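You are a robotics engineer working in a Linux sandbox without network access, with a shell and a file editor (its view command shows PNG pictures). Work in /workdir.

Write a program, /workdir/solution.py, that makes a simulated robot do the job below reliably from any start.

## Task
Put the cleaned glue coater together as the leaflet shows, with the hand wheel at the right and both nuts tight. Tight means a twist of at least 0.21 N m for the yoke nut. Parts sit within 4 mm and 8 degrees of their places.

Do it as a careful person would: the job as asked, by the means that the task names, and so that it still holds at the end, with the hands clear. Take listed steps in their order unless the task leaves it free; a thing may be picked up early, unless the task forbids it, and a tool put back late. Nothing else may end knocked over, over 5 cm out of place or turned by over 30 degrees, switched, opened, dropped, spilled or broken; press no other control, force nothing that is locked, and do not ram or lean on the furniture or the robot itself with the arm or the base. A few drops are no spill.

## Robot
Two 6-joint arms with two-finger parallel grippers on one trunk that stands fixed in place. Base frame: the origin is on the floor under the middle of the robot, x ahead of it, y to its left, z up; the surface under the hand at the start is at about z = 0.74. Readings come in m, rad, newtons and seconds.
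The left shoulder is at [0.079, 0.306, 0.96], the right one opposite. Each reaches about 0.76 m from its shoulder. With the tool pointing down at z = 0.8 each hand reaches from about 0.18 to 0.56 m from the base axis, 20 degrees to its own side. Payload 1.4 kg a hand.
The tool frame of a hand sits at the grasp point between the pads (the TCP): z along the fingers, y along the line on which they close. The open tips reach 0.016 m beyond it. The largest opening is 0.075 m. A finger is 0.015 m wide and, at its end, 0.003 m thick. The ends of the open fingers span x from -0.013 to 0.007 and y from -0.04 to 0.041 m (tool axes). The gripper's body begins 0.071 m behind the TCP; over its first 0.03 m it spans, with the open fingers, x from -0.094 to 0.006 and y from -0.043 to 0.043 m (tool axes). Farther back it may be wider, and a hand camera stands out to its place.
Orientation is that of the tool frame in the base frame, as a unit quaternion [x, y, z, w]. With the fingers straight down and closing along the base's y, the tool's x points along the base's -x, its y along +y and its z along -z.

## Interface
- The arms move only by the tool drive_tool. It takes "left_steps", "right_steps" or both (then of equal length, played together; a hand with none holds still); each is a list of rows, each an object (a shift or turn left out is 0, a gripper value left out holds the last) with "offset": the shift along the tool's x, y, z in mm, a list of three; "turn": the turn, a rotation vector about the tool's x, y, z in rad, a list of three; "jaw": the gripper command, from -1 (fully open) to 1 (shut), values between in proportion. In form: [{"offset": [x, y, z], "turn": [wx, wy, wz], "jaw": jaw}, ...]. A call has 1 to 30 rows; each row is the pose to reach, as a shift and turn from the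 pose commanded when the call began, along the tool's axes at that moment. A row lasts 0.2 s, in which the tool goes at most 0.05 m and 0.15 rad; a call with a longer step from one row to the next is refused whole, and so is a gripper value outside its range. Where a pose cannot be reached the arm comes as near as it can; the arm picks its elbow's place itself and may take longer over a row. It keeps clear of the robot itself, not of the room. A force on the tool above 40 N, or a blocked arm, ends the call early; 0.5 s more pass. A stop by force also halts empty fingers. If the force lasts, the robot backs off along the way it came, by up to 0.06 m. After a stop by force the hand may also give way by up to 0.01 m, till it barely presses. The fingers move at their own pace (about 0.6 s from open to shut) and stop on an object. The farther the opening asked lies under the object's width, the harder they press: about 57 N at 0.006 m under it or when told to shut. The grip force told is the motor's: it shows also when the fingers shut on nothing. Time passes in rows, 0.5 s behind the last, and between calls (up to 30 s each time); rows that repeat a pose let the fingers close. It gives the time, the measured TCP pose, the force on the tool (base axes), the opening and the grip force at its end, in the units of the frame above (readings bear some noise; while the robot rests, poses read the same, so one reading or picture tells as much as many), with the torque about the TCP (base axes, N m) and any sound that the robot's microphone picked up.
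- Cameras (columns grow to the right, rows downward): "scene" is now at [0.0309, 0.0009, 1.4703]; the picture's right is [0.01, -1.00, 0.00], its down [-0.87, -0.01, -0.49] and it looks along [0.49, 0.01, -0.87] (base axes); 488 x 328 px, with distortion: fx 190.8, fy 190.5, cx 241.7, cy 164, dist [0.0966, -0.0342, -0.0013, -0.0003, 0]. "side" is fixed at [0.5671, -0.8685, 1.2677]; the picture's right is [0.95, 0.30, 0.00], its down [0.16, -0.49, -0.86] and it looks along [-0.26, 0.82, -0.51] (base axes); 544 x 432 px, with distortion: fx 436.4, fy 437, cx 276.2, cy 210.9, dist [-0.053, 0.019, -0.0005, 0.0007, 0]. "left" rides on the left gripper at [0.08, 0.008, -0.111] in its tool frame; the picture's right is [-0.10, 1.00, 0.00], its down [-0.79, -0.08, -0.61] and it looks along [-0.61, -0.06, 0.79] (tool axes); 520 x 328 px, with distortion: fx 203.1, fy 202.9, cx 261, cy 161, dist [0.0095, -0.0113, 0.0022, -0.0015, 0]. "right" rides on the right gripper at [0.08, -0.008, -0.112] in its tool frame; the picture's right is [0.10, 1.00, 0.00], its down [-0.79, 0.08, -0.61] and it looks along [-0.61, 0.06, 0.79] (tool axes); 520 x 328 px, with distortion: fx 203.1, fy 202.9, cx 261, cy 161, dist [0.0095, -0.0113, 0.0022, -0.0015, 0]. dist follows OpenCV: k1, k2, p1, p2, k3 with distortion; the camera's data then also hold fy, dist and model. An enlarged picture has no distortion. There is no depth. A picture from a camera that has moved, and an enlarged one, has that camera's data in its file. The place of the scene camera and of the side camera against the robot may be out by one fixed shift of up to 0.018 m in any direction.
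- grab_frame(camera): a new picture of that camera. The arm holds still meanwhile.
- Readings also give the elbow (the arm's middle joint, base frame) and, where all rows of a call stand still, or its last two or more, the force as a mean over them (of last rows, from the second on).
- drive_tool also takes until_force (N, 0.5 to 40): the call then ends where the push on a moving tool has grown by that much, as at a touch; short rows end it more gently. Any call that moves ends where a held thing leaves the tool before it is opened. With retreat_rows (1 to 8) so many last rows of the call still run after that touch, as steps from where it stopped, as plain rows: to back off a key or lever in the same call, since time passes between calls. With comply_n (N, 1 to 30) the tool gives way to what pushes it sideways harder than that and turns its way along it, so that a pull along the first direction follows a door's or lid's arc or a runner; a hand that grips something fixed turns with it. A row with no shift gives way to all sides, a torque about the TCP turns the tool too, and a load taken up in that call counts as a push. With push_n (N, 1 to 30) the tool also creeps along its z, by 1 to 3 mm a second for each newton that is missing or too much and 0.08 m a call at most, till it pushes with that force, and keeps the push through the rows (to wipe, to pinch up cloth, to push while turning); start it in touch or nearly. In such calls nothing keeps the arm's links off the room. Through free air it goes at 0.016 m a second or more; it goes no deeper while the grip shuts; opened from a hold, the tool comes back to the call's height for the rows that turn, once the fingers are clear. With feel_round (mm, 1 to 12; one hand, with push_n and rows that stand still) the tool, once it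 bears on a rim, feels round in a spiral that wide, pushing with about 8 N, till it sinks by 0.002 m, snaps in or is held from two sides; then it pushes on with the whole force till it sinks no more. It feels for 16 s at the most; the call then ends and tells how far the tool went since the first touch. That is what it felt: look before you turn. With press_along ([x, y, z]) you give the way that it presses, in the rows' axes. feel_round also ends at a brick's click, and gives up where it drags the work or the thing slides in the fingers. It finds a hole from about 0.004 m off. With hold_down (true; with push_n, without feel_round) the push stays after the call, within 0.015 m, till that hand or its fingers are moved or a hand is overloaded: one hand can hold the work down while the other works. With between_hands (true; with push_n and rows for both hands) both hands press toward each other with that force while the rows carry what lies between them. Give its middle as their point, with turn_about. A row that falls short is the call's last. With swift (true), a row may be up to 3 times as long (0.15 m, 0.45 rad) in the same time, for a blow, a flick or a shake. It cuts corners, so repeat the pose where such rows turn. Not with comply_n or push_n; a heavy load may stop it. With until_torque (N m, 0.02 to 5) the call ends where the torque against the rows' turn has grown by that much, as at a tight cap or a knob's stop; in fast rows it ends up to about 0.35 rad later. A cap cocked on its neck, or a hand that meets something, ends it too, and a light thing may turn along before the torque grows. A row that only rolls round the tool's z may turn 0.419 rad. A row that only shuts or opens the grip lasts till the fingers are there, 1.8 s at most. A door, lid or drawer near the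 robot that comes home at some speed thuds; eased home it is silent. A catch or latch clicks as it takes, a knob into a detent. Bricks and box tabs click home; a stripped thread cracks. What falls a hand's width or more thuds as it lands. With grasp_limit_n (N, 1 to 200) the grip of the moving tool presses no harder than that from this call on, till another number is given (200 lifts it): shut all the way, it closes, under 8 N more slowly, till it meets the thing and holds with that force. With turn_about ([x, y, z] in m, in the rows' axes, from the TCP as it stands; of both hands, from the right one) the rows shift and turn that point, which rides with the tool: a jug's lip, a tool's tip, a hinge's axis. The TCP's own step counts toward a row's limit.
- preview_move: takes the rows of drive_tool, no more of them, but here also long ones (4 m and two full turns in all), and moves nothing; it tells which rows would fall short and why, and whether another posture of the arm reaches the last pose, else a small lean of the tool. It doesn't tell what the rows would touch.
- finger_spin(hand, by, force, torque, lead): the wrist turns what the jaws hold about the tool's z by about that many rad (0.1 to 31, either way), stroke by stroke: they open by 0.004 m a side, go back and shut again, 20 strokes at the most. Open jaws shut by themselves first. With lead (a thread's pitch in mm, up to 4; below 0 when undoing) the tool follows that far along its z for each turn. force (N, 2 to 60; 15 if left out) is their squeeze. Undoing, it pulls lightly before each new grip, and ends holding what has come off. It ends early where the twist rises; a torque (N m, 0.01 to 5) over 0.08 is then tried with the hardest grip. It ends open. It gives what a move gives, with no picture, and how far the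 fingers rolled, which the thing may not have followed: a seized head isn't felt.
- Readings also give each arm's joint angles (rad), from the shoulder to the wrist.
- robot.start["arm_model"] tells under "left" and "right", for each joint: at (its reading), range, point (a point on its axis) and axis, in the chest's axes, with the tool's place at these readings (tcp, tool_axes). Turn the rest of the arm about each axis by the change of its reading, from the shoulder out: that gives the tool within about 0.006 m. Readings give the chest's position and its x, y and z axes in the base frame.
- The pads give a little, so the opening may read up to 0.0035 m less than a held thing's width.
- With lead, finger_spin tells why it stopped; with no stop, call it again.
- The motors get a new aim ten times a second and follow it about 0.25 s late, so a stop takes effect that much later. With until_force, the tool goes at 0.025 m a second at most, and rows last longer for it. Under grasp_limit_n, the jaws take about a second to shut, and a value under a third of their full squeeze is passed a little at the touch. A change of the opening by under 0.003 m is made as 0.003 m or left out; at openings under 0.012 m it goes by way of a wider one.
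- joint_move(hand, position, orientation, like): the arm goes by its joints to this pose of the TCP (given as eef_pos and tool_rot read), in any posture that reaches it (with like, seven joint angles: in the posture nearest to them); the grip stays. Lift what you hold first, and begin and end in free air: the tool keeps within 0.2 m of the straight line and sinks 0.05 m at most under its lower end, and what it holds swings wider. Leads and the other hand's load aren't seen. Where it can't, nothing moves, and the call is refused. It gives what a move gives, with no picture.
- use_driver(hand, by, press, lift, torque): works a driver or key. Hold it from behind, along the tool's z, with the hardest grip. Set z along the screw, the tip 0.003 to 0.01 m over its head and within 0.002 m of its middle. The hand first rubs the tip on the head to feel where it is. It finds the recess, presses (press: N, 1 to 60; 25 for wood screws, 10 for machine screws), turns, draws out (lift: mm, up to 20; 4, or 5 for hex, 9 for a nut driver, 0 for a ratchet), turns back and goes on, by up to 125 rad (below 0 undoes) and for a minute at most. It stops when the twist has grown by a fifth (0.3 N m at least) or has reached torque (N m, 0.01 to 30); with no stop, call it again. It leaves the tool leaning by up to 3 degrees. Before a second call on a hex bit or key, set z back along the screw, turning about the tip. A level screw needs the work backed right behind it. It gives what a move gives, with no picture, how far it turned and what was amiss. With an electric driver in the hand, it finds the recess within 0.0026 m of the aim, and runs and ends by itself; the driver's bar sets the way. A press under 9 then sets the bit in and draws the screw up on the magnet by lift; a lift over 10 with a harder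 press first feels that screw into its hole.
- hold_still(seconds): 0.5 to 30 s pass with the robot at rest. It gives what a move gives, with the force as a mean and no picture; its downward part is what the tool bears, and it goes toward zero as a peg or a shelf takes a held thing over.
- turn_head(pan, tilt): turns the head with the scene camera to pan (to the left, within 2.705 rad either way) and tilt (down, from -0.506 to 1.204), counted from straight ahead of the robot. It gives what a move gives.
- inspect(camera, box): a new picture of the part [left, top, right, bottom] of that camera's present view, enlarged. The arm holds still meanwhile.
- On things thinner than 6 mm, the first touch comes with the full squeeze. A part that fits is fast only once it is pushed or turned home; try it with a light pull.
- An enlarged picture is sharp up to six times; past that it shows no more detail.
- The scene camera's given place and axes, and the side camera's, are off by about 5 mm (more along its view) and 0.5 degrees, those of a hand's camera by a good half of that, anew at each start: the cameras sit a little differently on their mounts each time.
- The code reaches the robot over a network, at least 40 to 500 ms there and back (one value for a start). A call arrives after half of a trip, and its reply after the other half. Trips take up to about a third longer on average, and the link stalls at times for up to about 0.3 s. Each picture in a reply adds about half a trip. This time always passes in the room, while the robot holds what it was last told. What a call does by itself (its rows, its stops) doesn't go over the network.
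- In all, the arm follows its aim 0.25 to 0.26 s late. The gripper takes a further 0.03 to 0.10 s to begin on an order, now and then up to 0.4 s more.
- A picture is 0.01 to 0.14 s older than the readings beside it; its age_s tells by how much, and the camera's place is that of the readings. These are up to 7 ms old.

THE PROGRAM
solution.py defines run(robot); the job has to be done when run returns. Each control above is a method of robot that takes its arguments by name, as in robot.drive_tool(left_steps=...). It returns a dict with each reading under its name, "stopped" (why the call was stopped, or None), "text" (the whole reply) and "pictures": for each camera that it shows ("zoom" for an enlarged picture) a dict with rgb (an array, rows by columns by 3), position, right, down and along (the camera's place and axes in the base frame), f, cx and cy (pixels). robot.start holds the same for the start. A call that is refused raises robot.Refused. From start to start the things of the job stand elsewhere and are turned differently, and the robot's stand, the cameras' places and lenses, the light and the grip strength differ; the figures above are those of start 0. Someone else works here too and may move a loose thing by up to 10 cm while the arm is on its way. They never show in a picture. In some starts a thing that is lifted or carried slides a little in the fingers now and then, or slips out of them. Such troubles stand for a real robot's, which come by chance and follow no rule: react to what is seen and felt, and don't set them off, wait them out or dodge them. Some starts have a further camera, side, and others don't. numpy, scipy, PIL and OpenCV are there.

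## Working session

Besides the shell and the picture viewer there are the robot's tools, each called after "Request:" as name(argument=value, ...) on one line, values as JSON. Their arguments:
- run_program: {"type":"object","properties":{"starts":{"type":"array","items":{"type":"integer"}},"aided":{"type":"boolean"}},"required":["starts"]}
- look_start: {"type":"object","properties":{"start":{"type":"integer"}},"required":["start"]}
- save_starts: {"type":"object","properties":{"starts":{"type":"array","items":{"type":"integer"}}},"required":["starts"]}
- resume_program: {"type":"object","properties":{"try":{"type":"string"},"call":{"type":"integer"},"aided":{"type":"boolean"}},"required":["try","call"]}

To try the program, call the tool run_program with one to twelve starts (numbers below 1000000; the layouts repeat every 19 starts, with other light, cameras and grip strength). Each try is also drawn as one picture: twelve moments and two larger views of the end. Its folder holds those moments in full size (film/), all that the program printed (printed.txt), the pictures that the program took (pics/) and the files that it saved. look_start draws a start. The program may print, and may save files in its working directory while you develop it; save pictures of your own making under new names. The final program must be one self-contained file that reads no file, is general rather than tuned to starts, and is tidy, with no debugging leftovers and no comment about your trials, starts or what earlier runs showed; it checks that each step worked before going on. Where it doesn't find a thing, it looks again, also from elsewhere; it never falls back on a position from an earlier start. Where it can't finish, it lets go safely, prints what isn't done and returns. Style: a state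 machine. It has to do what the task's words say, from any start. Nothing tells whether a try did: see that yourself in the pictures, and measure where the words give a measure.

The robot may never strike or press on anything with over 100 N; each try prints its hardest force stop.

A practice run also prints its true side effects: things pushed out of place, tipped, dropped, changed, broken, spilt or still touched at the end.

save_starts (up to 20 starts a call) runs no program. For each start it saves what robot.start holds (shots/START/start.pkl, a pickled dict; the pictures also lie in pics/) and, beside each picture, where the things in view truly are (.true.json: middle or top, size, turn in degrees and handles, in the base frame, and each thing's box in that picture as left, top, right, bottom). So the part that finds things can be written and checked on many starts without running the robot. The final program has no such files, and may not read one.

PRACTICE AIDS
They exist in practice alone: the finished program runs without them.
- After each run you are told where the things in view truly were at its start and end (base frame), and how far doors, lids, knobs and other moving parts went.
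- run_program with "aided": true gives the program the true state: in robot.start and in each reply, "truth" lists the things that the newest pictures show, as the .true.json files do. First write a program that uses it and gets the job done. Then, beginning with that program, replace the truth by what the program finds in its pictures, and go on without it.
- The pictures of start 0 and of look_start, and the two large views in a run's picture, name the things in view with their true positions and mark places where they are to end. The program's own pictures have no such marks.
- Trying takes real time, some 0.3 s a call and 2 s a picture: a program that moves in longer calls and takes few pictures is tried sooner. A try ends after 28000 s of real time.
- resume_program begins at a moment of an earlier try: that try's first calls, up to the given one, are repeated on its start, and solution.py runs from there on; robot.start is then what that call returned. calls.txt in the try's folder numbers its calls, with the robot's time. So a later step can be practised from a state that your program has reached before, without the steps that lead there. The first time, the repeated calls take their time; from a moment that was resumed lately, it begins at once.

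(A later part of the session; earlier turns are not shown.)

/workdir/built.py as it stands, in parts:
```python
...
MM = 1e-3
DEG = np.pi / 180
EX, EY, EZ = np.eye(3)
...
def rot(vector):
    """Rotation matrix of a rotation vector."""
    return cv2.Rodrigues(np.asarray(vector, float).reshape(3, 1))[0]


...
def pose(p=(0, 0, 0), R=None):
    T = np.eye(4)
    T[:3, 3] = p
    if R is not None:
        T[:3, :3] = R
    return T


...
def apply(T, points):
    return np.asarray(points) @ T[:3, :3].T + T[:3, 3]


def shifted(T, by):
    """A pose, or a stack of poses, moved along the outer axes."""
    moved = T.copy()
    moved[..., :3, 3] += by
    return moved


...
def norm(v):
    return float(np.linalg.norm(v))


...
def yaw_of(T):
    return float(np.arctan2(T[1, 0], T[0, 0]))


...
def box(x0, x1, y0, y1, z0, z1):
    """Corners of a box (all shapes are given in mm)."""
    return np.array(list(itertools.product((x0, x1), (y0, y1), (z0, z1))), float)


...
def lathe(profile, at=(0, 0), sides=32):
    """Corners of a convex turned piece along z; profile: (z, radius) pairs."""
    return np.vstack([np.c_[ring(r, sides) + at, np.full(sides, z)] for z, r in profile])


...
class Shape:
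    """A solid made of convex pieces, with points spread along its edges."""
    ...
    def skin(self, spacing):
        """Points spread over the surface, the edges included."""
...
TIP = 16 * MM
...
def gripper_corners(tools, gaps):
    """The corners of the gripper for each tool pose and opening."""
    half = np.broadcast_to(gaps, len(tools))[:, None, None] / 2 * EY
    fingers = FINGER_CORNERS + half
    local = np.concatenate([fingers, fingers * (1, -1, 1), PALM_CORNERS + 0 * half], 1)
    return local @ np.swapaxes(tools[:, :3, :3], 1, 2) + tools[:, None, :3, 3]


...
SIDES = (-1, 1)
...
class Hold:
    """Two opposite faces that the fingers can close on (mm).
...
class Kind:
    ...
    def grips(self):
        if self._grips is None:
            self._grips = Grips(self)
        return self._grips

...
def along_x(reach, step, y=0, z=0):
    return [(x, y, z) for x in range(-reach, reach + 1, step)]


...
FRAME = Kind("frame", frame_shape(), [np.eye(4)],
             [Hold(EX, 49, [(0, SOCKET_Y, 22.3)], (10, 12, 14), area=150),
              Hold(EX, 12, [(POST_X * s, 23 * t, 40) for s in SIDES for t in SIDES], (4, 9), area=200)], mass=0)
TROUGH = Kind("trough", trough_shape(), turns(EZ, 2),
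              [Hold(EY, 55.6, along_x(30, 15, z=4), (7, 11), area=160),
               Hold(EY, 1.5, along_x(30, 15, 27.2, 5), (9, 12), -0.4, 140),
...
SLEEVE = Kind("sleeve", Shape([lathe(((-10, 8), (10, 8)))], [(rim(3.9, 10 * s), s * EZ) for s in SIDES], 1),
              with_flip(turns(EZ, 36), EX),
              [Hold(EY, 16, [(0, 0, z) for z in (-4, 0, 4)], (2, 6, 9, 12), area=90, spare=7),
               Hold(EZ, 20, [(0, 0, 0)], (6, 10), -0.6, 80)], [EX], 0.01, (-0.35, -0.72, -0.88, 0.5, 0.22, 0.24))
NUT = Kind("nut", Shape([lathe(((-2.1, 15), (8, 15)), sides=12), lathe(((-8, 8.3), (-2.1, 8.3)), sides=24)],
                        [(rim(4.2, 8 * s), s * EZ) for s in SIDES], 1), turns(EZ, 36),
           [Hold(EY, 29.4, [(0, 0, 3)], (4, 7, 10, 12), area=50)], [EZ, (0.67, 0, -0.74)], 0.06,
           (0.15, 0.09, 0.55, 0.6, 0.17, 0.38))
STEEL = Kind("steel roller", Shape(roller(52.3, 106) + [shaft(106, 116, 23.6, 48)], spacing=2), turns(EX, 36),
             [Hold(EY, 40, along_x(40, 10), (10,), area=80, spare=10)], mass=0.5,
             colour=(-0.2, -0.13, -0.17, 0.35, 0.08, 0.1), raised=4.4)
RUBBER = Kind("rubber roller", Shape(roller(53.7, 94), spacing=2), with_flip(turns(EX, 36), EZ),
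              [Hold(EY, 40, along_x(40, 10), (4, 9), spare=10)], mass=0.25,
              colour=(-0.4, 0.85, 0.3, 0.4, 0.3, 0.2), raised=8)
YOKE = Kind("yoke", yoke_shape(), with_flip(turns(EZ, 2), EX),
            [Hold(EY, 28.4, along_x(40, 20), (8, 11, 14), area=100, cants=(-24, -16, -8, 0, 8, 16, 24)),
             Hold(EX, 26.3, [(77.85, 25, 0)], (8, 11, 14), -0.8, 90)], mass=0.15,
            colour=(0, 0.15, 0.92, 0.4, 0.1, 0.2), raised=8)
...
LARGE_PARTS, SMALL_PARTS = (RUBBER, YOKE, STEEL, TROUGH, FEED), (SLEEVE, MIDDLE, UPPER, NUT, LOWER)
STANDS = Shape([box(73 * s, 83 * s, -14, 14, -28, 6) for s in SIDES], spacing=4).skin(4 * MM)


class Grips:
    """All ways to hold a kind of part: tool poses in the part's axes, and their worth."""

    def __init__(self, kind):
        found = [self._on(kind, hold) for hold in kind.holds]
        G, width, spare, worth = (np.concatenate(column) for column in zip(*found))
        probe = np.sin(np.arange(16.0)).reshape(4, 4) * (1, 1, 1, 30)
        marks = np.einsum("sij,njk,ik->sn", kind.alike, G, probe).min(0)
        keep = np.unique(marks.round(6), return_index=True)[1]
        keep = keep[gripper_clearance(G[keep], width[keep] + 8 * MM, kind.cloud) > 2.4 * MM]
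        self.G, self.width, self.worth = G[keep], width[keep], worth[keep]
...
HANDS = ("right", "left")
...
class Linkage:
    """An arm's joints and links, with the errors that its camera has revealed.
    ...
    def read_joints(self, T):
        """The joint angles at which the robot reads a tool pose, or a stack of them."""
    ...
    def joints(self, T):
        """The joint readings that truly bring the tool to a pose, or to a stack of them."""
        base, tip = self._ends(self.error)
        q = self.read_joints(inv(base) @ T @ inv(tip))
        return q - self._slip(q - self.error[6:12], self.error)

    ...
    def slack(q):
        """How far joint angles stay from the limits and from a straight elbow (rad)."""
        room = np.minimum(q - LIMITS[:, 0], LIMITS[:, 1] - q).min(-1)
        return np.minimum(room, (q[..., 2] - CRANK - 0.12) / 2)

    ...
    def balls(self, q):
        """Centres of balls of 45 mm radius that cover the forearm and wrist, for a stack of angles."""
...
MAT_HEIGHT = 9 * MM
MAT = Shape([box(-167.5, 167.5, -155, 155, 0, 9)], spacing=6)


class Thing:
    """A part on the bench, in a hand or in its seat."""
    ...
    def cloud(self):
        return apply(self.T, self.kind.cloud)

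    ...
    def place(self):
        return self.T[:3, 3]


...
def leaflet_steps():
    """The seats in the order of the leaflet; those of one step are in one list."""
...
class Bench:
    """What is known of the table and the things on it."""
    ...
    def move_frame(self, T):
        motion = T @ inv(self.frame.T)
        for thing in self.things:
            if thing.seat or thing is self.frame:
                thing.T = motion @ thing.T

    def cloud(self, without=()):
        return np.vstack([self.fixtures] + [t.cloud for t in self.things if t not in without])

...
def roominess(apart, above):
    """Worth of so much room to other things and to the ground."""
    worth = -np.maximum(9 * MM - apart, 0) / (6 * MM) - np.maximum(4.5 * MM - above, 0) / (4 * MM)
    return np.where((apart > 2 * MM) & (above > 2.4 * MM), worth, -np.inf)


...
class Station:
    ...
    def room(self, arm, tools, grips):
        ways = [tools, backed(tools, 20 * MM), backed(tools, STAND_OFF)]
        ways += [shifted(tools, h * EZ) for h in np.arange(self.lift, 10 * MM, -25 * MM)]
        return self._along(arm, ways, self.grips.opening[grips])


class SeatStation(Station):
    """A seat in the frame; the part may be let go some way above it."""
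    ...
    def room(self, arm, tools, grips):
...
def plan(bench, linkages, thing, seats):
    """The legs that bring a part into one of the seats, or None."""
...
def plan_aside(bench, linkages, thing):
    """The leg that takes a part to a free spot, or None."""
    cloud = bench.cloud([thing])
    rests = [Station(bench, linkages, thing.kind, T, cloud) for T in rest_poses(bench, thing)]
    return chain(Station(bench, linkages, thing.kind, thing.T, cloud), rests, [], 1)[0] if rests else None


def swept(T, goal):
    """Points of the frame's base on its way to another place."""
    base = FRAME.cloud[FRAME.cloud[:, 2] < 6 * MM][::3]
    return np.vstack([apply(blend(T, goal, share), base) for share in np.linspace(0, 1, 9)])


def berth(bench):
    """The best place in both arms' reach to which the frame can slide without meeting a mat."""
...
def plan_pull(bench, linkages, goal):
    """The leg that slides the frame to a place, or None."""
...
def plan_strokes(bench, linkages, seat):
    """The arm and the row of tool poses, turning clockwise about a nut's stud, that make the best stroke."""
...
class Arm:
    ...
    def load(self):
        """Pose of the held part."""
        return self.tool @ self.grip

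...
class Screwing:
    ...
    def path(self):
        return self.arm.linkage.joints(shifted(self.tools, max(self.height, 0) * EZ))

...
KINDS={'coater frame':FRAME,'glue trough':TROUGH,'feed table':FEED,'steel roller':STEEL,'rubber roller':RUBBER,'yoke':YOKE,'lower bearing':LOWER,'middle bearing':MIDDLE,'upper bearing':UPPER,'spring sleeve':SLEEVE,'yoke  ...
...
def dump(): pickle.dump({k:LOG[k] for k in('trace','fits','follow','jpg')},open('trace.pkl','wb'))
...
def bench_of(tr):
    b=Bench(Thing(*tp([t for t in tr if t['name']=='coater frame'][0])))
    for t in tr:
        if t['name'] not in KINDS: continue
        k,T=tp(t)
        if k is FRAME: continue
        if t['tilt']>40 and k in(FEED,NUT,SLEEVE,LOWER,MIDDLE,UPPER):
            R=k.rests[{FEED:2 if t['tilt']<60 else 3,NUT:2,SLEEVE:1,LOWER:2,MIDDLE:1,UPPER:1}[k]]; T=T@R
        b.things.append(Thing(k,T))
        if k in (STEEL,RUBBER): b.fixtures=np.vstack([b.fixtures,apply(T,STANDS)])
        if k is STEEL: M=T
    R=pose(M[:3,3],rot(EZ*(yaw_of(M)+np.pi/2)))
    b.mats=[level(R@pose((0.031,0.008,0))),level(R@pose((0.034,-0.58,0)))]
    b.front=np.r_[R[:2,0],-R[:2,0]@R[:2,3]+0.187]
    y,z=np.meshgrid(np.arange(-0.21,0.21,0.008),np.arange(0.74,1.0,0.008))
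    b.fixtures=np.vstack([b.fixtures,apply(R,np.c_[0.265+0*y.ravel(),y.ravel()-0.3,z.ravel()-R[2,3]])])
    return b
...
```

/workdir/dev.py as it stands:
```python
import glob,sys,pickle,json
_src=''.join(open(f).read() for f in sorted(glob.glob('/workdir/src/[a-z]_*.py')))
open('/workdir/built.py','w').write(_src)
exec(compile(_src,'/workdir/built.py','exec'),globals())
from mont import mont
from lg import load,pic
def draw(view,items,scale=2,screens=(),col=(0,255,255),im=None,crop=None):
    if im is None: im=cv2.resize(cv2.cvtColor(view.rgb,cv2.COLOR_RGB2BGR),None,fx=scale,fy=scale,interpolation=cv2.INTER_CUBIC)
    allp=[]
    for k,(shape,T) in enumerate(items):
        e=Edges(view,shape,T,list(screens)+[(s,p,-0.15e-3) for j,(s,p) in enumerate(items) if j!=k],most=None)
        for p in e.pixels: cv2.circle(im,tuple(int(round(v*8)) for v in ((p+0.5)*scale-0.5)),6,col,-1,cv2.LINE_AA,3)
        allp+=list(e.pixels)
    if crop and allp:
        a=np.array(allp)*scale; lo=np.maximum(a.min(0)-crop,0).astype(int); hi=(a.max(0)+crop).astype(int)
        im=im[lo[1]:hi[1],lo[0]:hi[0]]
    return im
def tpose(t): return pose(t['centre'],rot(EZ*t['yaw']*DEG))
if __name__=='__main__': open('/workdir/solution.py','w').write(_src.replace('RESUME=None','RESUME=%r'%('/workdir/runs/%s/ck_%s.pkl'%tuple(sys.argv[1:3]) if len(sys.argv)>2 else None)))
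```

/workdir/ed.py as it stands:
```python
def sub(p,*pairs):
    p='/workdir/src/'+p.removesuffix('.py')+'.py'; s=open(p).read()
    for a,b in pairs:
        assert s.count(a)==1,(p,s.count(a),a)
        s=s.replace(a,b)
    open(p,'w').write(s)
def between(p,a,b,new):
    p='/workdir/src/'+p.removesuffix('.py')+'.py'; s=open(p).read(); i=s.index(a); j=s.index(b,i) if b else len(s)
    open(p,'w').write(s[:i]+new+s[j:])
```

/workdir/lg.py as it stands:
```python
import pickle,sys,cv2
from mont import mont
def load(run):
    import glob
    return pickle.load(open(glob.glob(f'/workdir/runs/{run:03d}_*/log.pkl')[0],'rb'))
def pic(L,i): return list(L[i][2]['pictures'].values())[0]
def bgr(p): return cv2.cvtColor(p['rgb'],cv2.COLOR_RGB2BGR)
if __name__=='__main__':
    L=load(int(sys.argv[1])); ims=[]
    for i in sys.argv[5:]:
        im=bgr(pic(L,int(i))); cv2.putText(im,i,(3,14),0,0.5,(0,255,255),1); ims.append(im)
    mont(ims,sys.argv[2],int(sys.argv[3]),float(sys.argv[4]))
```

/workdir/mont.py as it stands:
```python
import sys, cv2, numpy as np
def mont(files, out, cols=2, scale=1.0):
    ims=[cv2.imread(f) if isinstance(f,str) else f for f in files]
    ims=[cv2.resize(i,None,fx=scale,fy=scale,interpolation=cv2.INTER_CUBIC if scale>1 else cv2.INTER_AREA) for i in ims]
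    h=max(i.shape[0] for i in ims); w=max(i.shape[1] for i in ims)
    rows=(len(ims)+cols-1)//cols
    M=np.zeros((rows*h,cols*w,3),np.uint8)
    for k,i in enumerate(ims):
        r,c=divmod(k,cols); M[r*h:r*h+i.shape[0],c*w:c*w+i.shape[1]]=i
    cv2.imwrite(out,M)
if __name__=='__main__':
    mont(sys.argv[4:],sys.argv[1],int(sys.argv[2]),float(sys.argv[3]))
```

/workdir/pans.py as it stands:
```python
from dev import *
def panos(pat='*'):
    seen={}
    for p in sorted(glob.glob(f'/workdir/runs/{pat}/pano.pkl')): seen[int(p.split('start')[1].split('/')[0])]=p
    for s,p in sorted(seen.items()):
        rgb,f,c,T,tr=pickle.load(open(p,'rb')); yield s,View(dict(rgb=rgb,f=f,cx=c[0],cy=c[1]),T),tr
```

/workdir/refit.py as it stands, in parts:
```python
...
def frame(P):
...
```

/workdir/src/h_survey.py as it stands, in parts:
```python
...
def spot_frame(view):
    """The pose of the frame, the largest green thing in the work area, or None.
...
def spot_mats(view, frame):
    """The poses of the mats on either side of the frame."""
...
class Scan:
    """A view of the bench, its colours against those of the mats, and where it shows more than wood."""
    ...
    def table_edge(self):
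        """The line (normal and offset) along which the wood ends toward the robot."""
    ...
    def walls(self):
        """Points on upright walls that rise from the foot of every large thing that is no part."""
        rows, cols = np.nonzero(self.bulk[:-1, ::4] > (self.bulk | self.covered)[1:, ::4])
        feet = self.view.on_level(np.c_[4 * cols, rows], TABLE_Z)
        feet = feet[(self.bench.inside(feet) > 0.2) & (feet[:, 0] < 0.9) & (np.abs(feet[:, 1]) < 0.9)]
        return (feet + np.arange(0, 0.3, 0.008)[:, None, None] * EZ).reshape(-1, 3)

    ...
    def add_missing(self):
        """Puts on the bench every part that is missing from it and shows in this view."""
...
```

View /workdir/v/a.png

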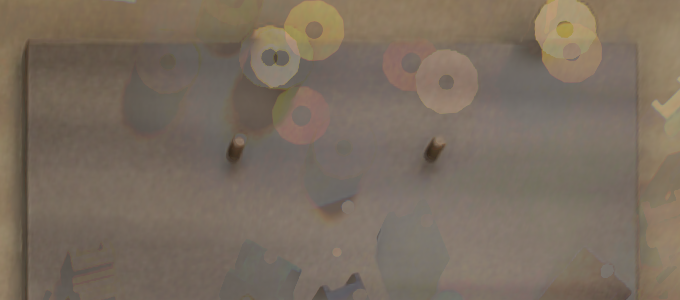

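```bash
cd /workdir; cat > /tmp/m.py <<'E'
import sys; sys.path.insert(0,'/workdir')
from dev import *
im=cv2.imread('/workdir/runs/019_start11/pics/782_side.png')
cv2.imwrite('/workdir/v/a.png',cv2.resize(im[60:260,130:430],None,fx=4,fy=4,interpolation=cv2.INTER_CUBIC))
E
python3 /tmp/m.py
```

```text
(no output)
```

View /workdir/v/a.png

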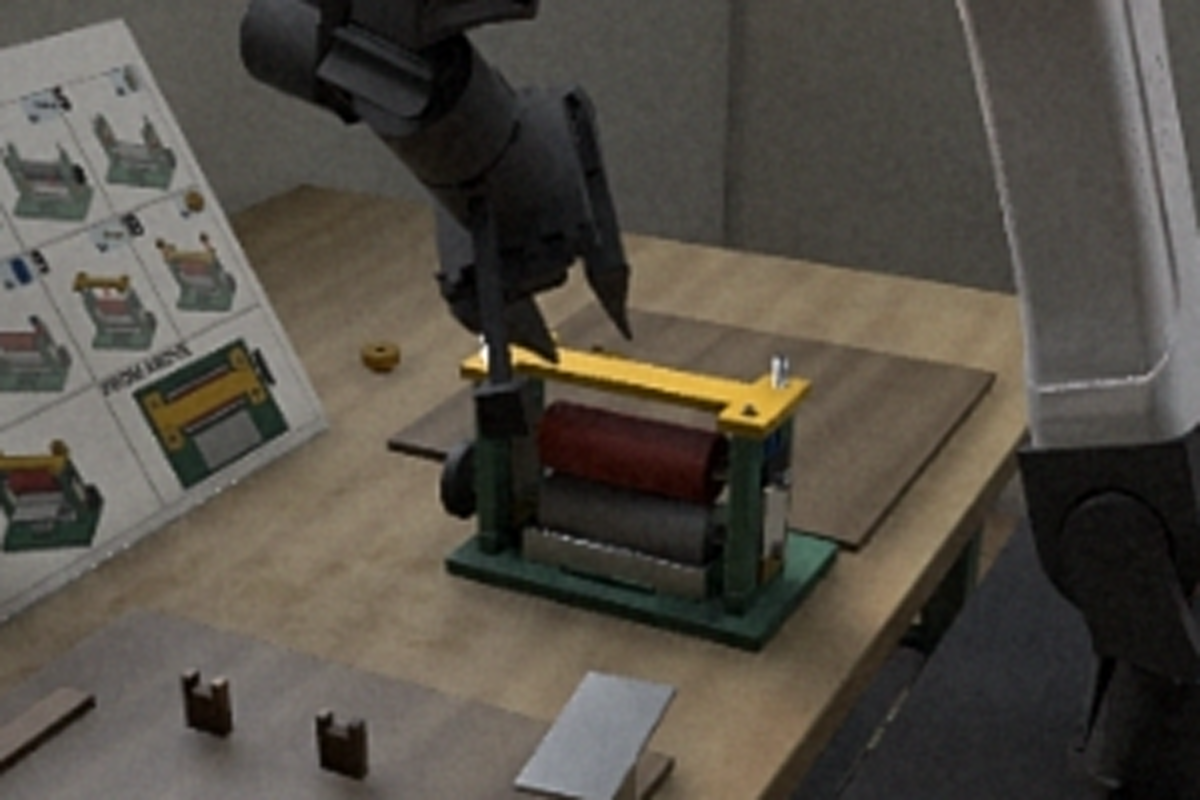

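```bash
cd /workdir; cat > /tmp/e1.py <<'E'
import sys; sys.path.insert(0,'/workdir')
from ed import *
between('b_parts','STANDS = ','\n\nclass Grips','''FORKS = Shape([box(73 * s, 83 * s, -14, 14, -28, 6) for s in SIDES], spacing=4).skin(4 * MM)
STANDS = {STEEL: FORKS, RUBBER: FORKS, YOKE: Shape([box(-60, 60, -8, 8, -12, -4)], spacing=4).skin(4 * MM)}
''')
sub('d_reach',('''spacing=6)
''','''spacing=6)
PEGS = Shape([lathe(((9, 3), (17, 3)), (109, 50 * s), 6) for s in SIDES]).skin(3 * MM)
'''))
s=open('/workdir/src/h_survey.py').read()
open('/workdir/src/h_survey.py','w').write(s+'''

def map_bench(view, frame):
    """All that a view of the work area tells about the bench."""
    bench = Bench(Thing(FRAME, frame))
    bench.mats = spot_mats(view, frame)
    scan = Scan(view, bench)
    bench.front = scan.table_edge()
    scan.add_missing()
    bench.fixtures = np.vstack([scan.walls()] + [apply(T, PEGS) for T in bench.mats if T[1, 3] < frame[1, 3]]
                               + [apply(t.T, STANDS[t.kind]) for t in bench.things if t.kind in STANDS])
    return bench
''')
sub('x_dev',('apply(T,STANDS)','apply(T,FORKS)'))
E
python3 /tmp/e1.py; cat > mkb.py <<'E'
from pans import *
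import os; os.makedirs('bench',exist_ok=True); want=[int(a) for a in sys.argv[1:]]
for s,v,tr in panos():
    if s not in want: continue
    F=spot_frame(v); b=map_bench(v,F)
    pickle.dump(([(t.kind.name,t.T) for t in b.things],b.mats,b.fixtures,b.front),open(f'bench/{s}.pkl','wb'))
E
cat >> pans.py <<'E'

def load_bench(s):
    things,mats,fx,front=pickle.load(open(f'/workdir/bench/{s}.pkl','rb')); K={k.name:k for k in KINDS.values()}
    b=Bench(Thing(FRAME,things[0][1])); b.things+=[Thing(K[n],T) for n,T in things[1:]]; b.mats,b.fixtures,b.front=mats,fx,front
    return b
E
(OMP_NUM_THREADS=1 python3 mkb.py 0 1 4 9 11 18 21 22 > /tmp/d1 2>&1 &  OMP_NUM_THREADS=1 python3 mkb.py 24 25 26 27 29 31 32 33 34 35 > /tmp/d2 2>&1; wait); cat /tmp/d1 /tmp/d2; cat layouts.py
```

```text
from dev import *
import time
for s in map(int,sys.argv[1:]):
    tr=json.load(open(glob.glob(f'shots/{s}/pics/*scene.true.json')[0])); tr=tr['things'] if isinstance(tr,dict) else tr
    b=bench_of(tr); L=[Linkage(h) for h in HANDS]; t0=time.time(); g=berth(b); leg=plan_pull(b,L,g)
    print(s,b.frame.place,round(yaw_of(b.frame.T)/DEG),g[:3,3],b.front,leg and (HANDS[leg.arm],leg.width,(inv(b.frame.T)@leg.take)[:3,3],round(np.degrees(np.arccos(-leg.take[2,2])))),round(time.time()-t0,1))
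```

```bash
cd /workdir; cat > layouts.py <<'E'
from pans import *
for s in map(int,sys.argv[1:]):
    b=load_bench(s); L=[Linkage(h) for h in HANDS]; t0=time.time(); g=berth(b); out=[]; x0=b.frame.place.copy()
    if norm(g[:3,3]-x0)>0.02:
        b.reserved=swept(b.frame.T,g); way=cKDTree(b.reserved[:,:2])
        for t in [t for t in b.things[1:] if way.query(t.cloud[:,:2])[0].min()<18*MM]:
            legs=plan_aside(b,L,t); out.append(f'aside:{t.kind.name[:4]}:{bool(legs)}')
            if legs: t.T=legs[0].goal.T
        leg=plan_pull(b,L,g); b.reserved=b.reserved[:0]
        if leg: b.move_frame(g)
        else: out.append('NOPULL')
    for step in leaflet_steps():
        for _ in step:
            seats=[x for x in step if not x.thing]; loose=[t for t in b.things if t.kind is step[0].kind and not t.seat]
            (legs,w),t=max(((plan(b,L,t,seats),t) for t in loose),key=lambda p:p[0][1])
            seat=legs[-1].goal.seat if legs else seats[0]
            out.append(f'{t.kind.name[:4]}{len(legs)}:{w:.1f}' if legs else f'**{t.kind.name} {t.place[:2]} r={norm(t.place[:2]-L[0].shoulder[:2]):.3f}**')
            t.T=b.frame.T@seat.at; t.seat=seat; seat.thing=t
            if t.kind is NUT:
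                st=plan_strokes(b,L,seat); out.append(f'({len(st[1])}@{np.degrees(np.arccos(-st[1][0,2,2])):.0f})' if st else '**NOSTROKE**')
    print(s,x0[:2].round(2),round(yaw_of(b.frame.T)/DEG),b.frame.place[:2].round(2),' '.join(out),round(time.time()-t0),flush=True)
E
cat > layall.sh <<'E'
(OMP_NUM_THREADS=1 python3 layouts.py 0 1 4 9 11 18 21 22 24 > /tmp/d1 2>&1 &  OMP_NUM_THREADS=1 python3 layouts.py 25 26 27 29 31 32 33 34 35 > /tmp/d2 2>&1; wait); cat /tmp/d1 /tmp/d2
E
bash layall.sh
```

```text
0 [ 0.51 -0.01] -97 [0.41 0.  ] trou1:-2.9 lowe1:-3.2 lowe1:-4.2 stee1:-3.0 midd1:-2.0 midd1:-4.0 rubb1:-1.6 uppe1:-3.5 uppe1:-4.5 slee1:-3.5 slee1:-4.0 yoke1:-2.5 nut1:-1.6 (21@0) nut1:-3.3 (21@10) feed1:-4.2 36
1 [0.51 0.1 ] -90 [0.39 0.08] trou1:-2.7 lowe1:-3.3 lowe2:-5.4 stee1:-3.4 midd1:-2.1 midd2:-4.1 rubb1:-1.6 uppe1:-3.6 uppe2:-5.4 slee1:-2.8 slee2:-5.1 yoke1:-2.3 nut1:-2.0 (21@10) **nut [ 0.785 -0.189] r=0.734** (21@0) feed1:-3.8 49
4 [0.47 0.1 ] 121 [0.39 0.09] trou1:-2.7 lowe1:-3.5 lowe1:-4.1 stee1:-2.9 midd1:-2.4 midd1:-4.0 rubb1:-1.6 uppe1:-3.7 uppe1:-4.3 slee1:-3.5 slee1:-4.0 yoke1:-2.3 nut1:-2.4 (21@10) nut1:-4.3 (21@0) feed1:-3.9 28
9 [0.49 0.02] -95 [0.39 0.02] trou1:-2.8 lowe1:-2.9 lowe1:-3.6 stee1:-3.0 midd1:-2.0 midd2:-7.8 rubb1:-1.6 uppe1:-3.5 uppe1:-3.8 slee1:-3.5 slee2:-5.1 yoke1:-2.3 nut1:-3.6 (21@0) **nut [ 0.759 -0.361] r=0.701** (21@0) feed1:-3.8 40
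11 [0.5  0.12] -1 [0.39 0.06] trou1:-2.7 lowe1:-2.9 lowe1:-4.7 stee1:-3.1 midd1:-2.1 midd1:-3.4 rubb1:-1.6 uppe1:-3.6 uppe2:-5.5 slee1:-3.4 slee1:-4.5 yoke1:-2.3 nut1:-1.6 (21@0) nut1:-4.0 (21@10) feed1:-4.1 39
18 [0.57 0.04] -99 [0.41 0.05] aside:feed:True trou1:-2.8 lowe1:-2.7 lowe2:-7.1 stee1:-3.0 midd1:-2.3 midd1:-2.7 rubb1:-1.6 uppe1:-3.6 uppe1:-4.2 slee1:-3.5 slee2:-5.4 yoke1:-3.8 nut1:-1.6 (21@10) nut1:-2.0 (21@0) feed1:-3.8 36
21 [0.52 0.02] -94 [0.39 0.03] trou1:-2.8 lowe1:-2.9 lowe3:-10.1 stee1:-3.0 midd1:-2.0 midd1:-4.4 rubb1:-1.6 uppe1:-3.5 uppe1:-4.3 slee1:-3.5 slee1:-4.4 yoke1:-2.3 nut1:-2.2 (21@0) nut1:-4.6 (21@10) feed1:-3.8 70
22 [0.51 0.07] 80 [0.39 0.06] trou1:-2.7 lowe1:-3.0 lowe1:-4.6 stee1:-2.9 midd1:-2.1 midd1:-3.1 rubb1:-1.6 uppe1:-3.5 uppe2:-5.6 slee1:-3.5 slee2:-5.1 yoke1:-3.8 nut1:-5.0 (21@10) nut1:-5.8 (21@0) feed1:-6.1 56
24 [0.53 0.07] -102 [0.43 0.06] trou1:-2.9 lowe1:-3.6 lowe2:-7.7 stee1:-3.0 midd1:-2.1 midd1:-2.7 rubb1:-1.6 uppe1:-3.7 uppe1:-3.8 slee1:-3.1 slee1:-3.5 yoke1:-3.8 nut1:-4.9 (21@0) **nut [ 0.77  -0.196] r=0.717** (21@10) feed1:-3.8 43
25 [0.54 0.02] 14 [0.43 0.03] trou1:-2.7 lowe1:-2.8 lowe2:-5.4 stee1:-2.9 midd1:-2.2 midd1:-5.6 rubb1:-1.6 uppe1:-3.6 uppe1:-5.4 slee1:-3.5 slee2:-5.4 yoke1:-3.7 nut1:-1.6 (21@0) nut1:-3.0 (20@20) feed1:-3.9 45
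26 [0.5  0.13] -79 [0.39 0.12] aside:feed:True trou1:-2.7 lowe1:-3.5 lowe2:-4.6 stee1:-3.5 midd1:-2.4 midd2:-3.4 rubb1:-1.6 uppe1:-3.7 uppe2:-5.2 slee1:-3.5 slee1:-3.5 yoke1:-2.3 nut1:-1.7 (21@10) nut1:-2.8 (21@0) feed3:-9.4 52
27 [ 0.55 -0.03] 150 [ 0.48 -0.  ] trou1:-3.5 lowe1:-3.5 lowe1:-4.7 stee1:-3.0 midd1:-3.2 midd2:-6.7 rubb1:-2.3 uppe1:-3.7 uppe1:-4.5 slee1:-3.4 slee1:-4.4 yoke1:-5.3 nut1:-3.6 (11@30) **nut [ 0.766 -0.312] r=0.706** (21@10) feed1:-4.2 39
29 [0.52 0.05] -83 [0.41 0.04] trou1:-2.8 lowe1:-3.1 lowe1:-4.6 stee1:-3.0 midd1:-2.1 midd1:-4.0 rubb1:-1.6 uppe1:-3.6 uppe1:-4.6 slee1:-3.5 slee2:-6.7 yoke1:-3.8 nut1:-1.6 (21@10) nut1:-2.6 (21@0) feed1:-5.0 66
31 [0.57 0.02] -89 [0.4  0.03] aside:feed:True trou1:-2.8 lowe1:-3.1 lowe1:-4.7 stee1:-3.0 midd1:-2.0 midd1:-4.1 rubb1:-1.6 uppe1:-3.6 uppe1:-4.5 slee1:-3.5 slee1:-4.1 yoke1:-4.0 nut1:-2.1 (21@10) nut1:-2.6 (21@0) feed2:-6.0 28
32 [ 0.57 -0.01] -172 [0.48 0.02] trou1:-3.5 lowe1:-3.3 lowe2:-7.0 stee1:-2.9 midd1:-2.8 midd2:-6.0 rubb1:-1.6 uppe1:-3.8 uppe2:-6.9 slee1:-3.0 **sleeve [ 0.469 -0.401] r=0.421** yoke1:-4.8 nut1:-3.6 (21@10) nut1:-4.1 (14@30) feed1:-3.9 50
33 [0.54 0.07] -16 [0.43 0.05] aside:feed:True trou1:-2.8 lowe1:-3.1 lowe1:-4.8 stee1:-3.0 midd1:-3.2 midd1:-3.8 rubb1:-1.6 uppe1:-3.8 uppe2:-9.8 slee1:-3.5 **sleeve [ 0.592 -0.388] r=0.539** yoke1:-3.8 nut1:-1.6 (21@0) nut1:-4.9 (14@20) feed2:-7.3 62
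34 [0.55 0.04] 156 [0.44 0.03] trou1:-2.9 lowe1:-3.5 lowe1:-4.9 stee1:-2.9 midd1:-2.9 midd1:-3.5 rubb1:-1.7 uppe1:-3.7 uppe1:-4.5 slee1:-3.2 slee1:-4.1 yoke1:-4.0 nut1:-2.2 (21@0) nut1:-3.0 (15@30) feed1:-3.9 31
35 [0.58 0.  ] -149 [0.51 0.01] **trough [0.44  0.383] r=0.782** lowe1:-3.5 lowe2:-7.8 stee1:-3.0 midd1:-4.9 midd2:-7.6 rubb1:-1.7 uppe1:-4.3 uppe2:-7.4 slee1:-4.2 slee2:-6.2 yoke1:-4.7 nut1:-2.1 (21@10) **nut [ 0.8   -0.264] r=0.741** (13@30) feed1:-3.9 65
```

```bash
cd /workdir; cat > /tmp/p.py <<'E'
import sys; sys.path.insert(0,'/workdir')
from pans import *
def probe(s,stepno,seatno,dx=0):
    b=load_bench(s); L=[Linkage(h) for h in HANDS]; b.move_frame(shifted(berth(b),(dx,0,0))); steps=leaflet_steps()
    for step in steps[:stepno]:
        for seat in step:
            t=[t for t in b.things if t.kind is seat.kind and not t.seat][0]; t.T=b.frame.T@seat.at; t.seat=seat
    seat=steps[stepno][seatno]; t=[t for t in b.things if t.kind is seat.kind and not t.seat][0]
    st=SeatStation(b,L,seat,b.cloud([t]))
    for arm in (0,1):
        a,g=np.nonzero(np.isfinite(st.scores[arm])); n=len(a); sel=np.random.default_rng(0).permutation(n)[:1500]; a,g=a[sel],g[sel]
        if n:
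            tools=st.poses[a]@st.grips.G[g]; w=st.room(arm,tools,g); ok=np.isfinite(w); tot=(w+st.scores[arm,a,g]+st.grips.worth[g])
            print(s,seat.kind.name,seatno,dx,'arm',arm,'reach',n,'room',ok.sum(),'best',tot.max().round(1),'tilts',np.degrees(np.arccos(-tools[:,2,2])).min().round(),np.degrees(np.arccos(-tools[:,2,2])).max().round(), np.degrees(np.arccos(-tools[tot.argmax(),2,2])).round())
        else: print(s,seat.kind.name,arm,'none')
for dx in (0,-0.015,-0.03): probe(35,0,0,dx)
for k in (0,1): probe(32,6,k); probe(33,6,k)
probe(32,6,0,-0.015)
b=load_bench(33); print([t.T for t in b.things if t.kind is SLEEVE], b.front)
E
OMP_NUM_THREADS=1 python3 /tmp/p.py
```

```text
35 trough 0 0 arm 0 reach 343 room 1 best -2.4 tilts 0.0 75.0 15.0
35 trough 0 0 arm 1 reach 504 room 0 best -inf tilts 0.0 85.0 40.0
35 trough 0 -0.015 arm 0 reach 372 room 1 best -2.0 tilts 0.0 75.0 15.0
35 trough 0 -0.015 arm 1 reach 580 room 0 best -inf tilts 0.0 85.0 40.0
35 trough 0 -0.03 arm 0 reach 395 room 3 best -1.8 tilts 0.0 75.0 15.0
35 trough 0 -0.03 arm 1 reach 643 room 1 best -2.3 tilts 0.0 85.0 15.0
32 sleeve 0 0 arm 0 reach 1796 room 1 best -3.9 tilts 35.0 95.0 80.0
32 sleeve 0 0 arm 1 reach 2311 room 0 best -inf tilts 25.0 90.0 50.0
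33 sleeve 0 0 arm 0 reach 4108 room 4 best -1.8 tilts 0.0 90.0 15.0
33 sleeve 0 0 arm 1 reach 5666 room 2 best -1.6 tilts 0.0 85.0 20.0
32 sleeve 1 0 arm 0 reach 4658 room 5 best -1.6 tilts 0.0 90.0 25.0
32 sleeve 1 0 arm 1 reach 4935 room 6 best -1.4 tilts 0.0 85.0 20.0
33 sleeve 1 0 arm 0 reach 2415 room 0 best -inf tilts 15.0 90.0 60.0
33 sleeve 1 0 arm 1 reach 2985 room 0 best -inf tilts 10.0 90.0 25.0
32 sleeve 0 -0.015 arm 0 reach 1913 room 0 best -inf tilts 30.0 95.0 75.0
32 sleeve 0 -0.015 arm 1 reach 2502 room 1 best -2.9 tilts 20.0 90.0 35.0
[array([[ 1.   , -0.01 , -0.005,  0.572],
       [ 0.01 ,  1.   ,  0.001, -0.265],
       [ 0.005, -0.001,  1.   ,  0.759],
       [ 0.   ,  0.   ,  0.   ,  1.   ]]), array([[ 1.   , -0.004, -0.028,  0.592],
       [ 0.003,  1.   , -0.009, -0.388],
       [ 0.028,  0.009,  1.   ,  0.759],
       [ 0.   ,  0.   ,  0.   ,  1.   ]])] [ 1.     0.    -0.302]
```

```bash
cd /workdir; cat > /tmp/e1.py <<'E'
import sys; sys.path.insert(0,'/workdir')
from ed import *
sub('e_plan',('''    return np.where((apart > 2 * MM) & (above > 2.4 * MM), worth, -np.inf)''','''    worth -= np.maximum(2 * MM - apart, 0) / (1 * MM)
    return np.where((apart > 0.6 * MM) & (above > 2.4 * MM), worth, -np.inf)'''))
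sub('b_parts',('Hold(EY, 55.6, along_x(30, 15, z=4)','Hold(EY, 55.6, along_x(45, 9, z=4)'))
E
python3 /tmp/e1.py; cat > /tmp/r.py <<'E'
import sys; sys.path.insert(0,'/workdir')
from pans import *
L=Linkage('right'); b=Bench(Thing(FRAME,pose((0.4,0.3,0.74)))); b.front=np.array([1,0,-0.2])
# farthest fingertip reach for tilt / roll / yaw with the tip at a height
for zt in (0.745,0.752,0.758):
  res=[]
  for tilt in range(45,86,5):
    for roll in range(0,116,10):
      for yaw in (0,-15,15,-30,30):
        R=rot(EZ*yaw*DEG)@rot(EY*(np.pi-tilt*DEG))@rot(EZ*roll*DEG)
        r=np.arange(0.66,0.82,0.002); tips=np.c_[0.06+r,-0.3+0*r,0*r+zt]
        T=np.array([pose(p-R@(0,0,TIP),R) for p in tips]); q=L.joints(T); ok=L.slack(q)>0.0
        low=gripper_corners(T[:1],0.0)[0]; hb=low[np.linalg.norm(low-tips[0],axis=1)>0.03][:,2].min()-0.749
        if ok.any() and hb>0.003 and L.balls(q[ok][-1:])[0,:,2].min()>0.8: res.append((r[ok].max().round(3),tilt,roll,yaw,round(hb*1000)))
  print(zt,sorted(res)[::-1][:10])
print(L.read_joints(pose((0.79,-0.3,0.76),rot(EY*(np.pi-60*DEG)))))
E
OMP_NUM_THREADS=1 python3 /tmp/r.py | sed 's/np.float64//g'
```

```text
0.745 [((0.746), 55, 90, -15, 5), ((0.742), 55, 80, -15, 5), ((0.738), 55, 90, 0, 5), ((0.738), 55, 90, -30, 5), ((0.738), 55, 70, -15, 7), ((0.734), 55, 80, 0, 5), ((0.734), 55, 80, -30, 5), ((0.734), 55, 60, -15, 10), ((0.734), 50, 90, -15, 7), ((0.732), 55, 70, 0, 7)]
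0.752 [((0.756), 60, 90, -15, 4), ((0.752), 60, 80, -15, 5), ((0.75), 60, 70, -15, 7), ((0.748), 60, 90, 0, 4), ((0.746), 60, 90, -30, 4), ((0.746), 60, 80, 0, 5), ((0.746), 60, 60, -15, 7), ((0.746), 55, 90, -15, 12), ((0.744), 60, 80, -30, 5), ((0.742), 60, 70, 0, 7)]
0.758 [((0.762), 65, 80, -15, 3), ((0.758), 65, 70, -15, 5), ((0.756), 60, 90, -15, 10), ((0.754), 65, 80, 0, 3), ((0.754), 60, 80, -15, 11), ((0.752), 65, 80, -30, 3), ((0.752), 65, 70, 0, 5), ((0.75), 65, 70, -30, 5), ((0.75), 60, 90, 0, 10), ((0.75), 60, 70, -15, 13)]
[0.    1.686 0.167 0.241 1.571 0.   ]
```

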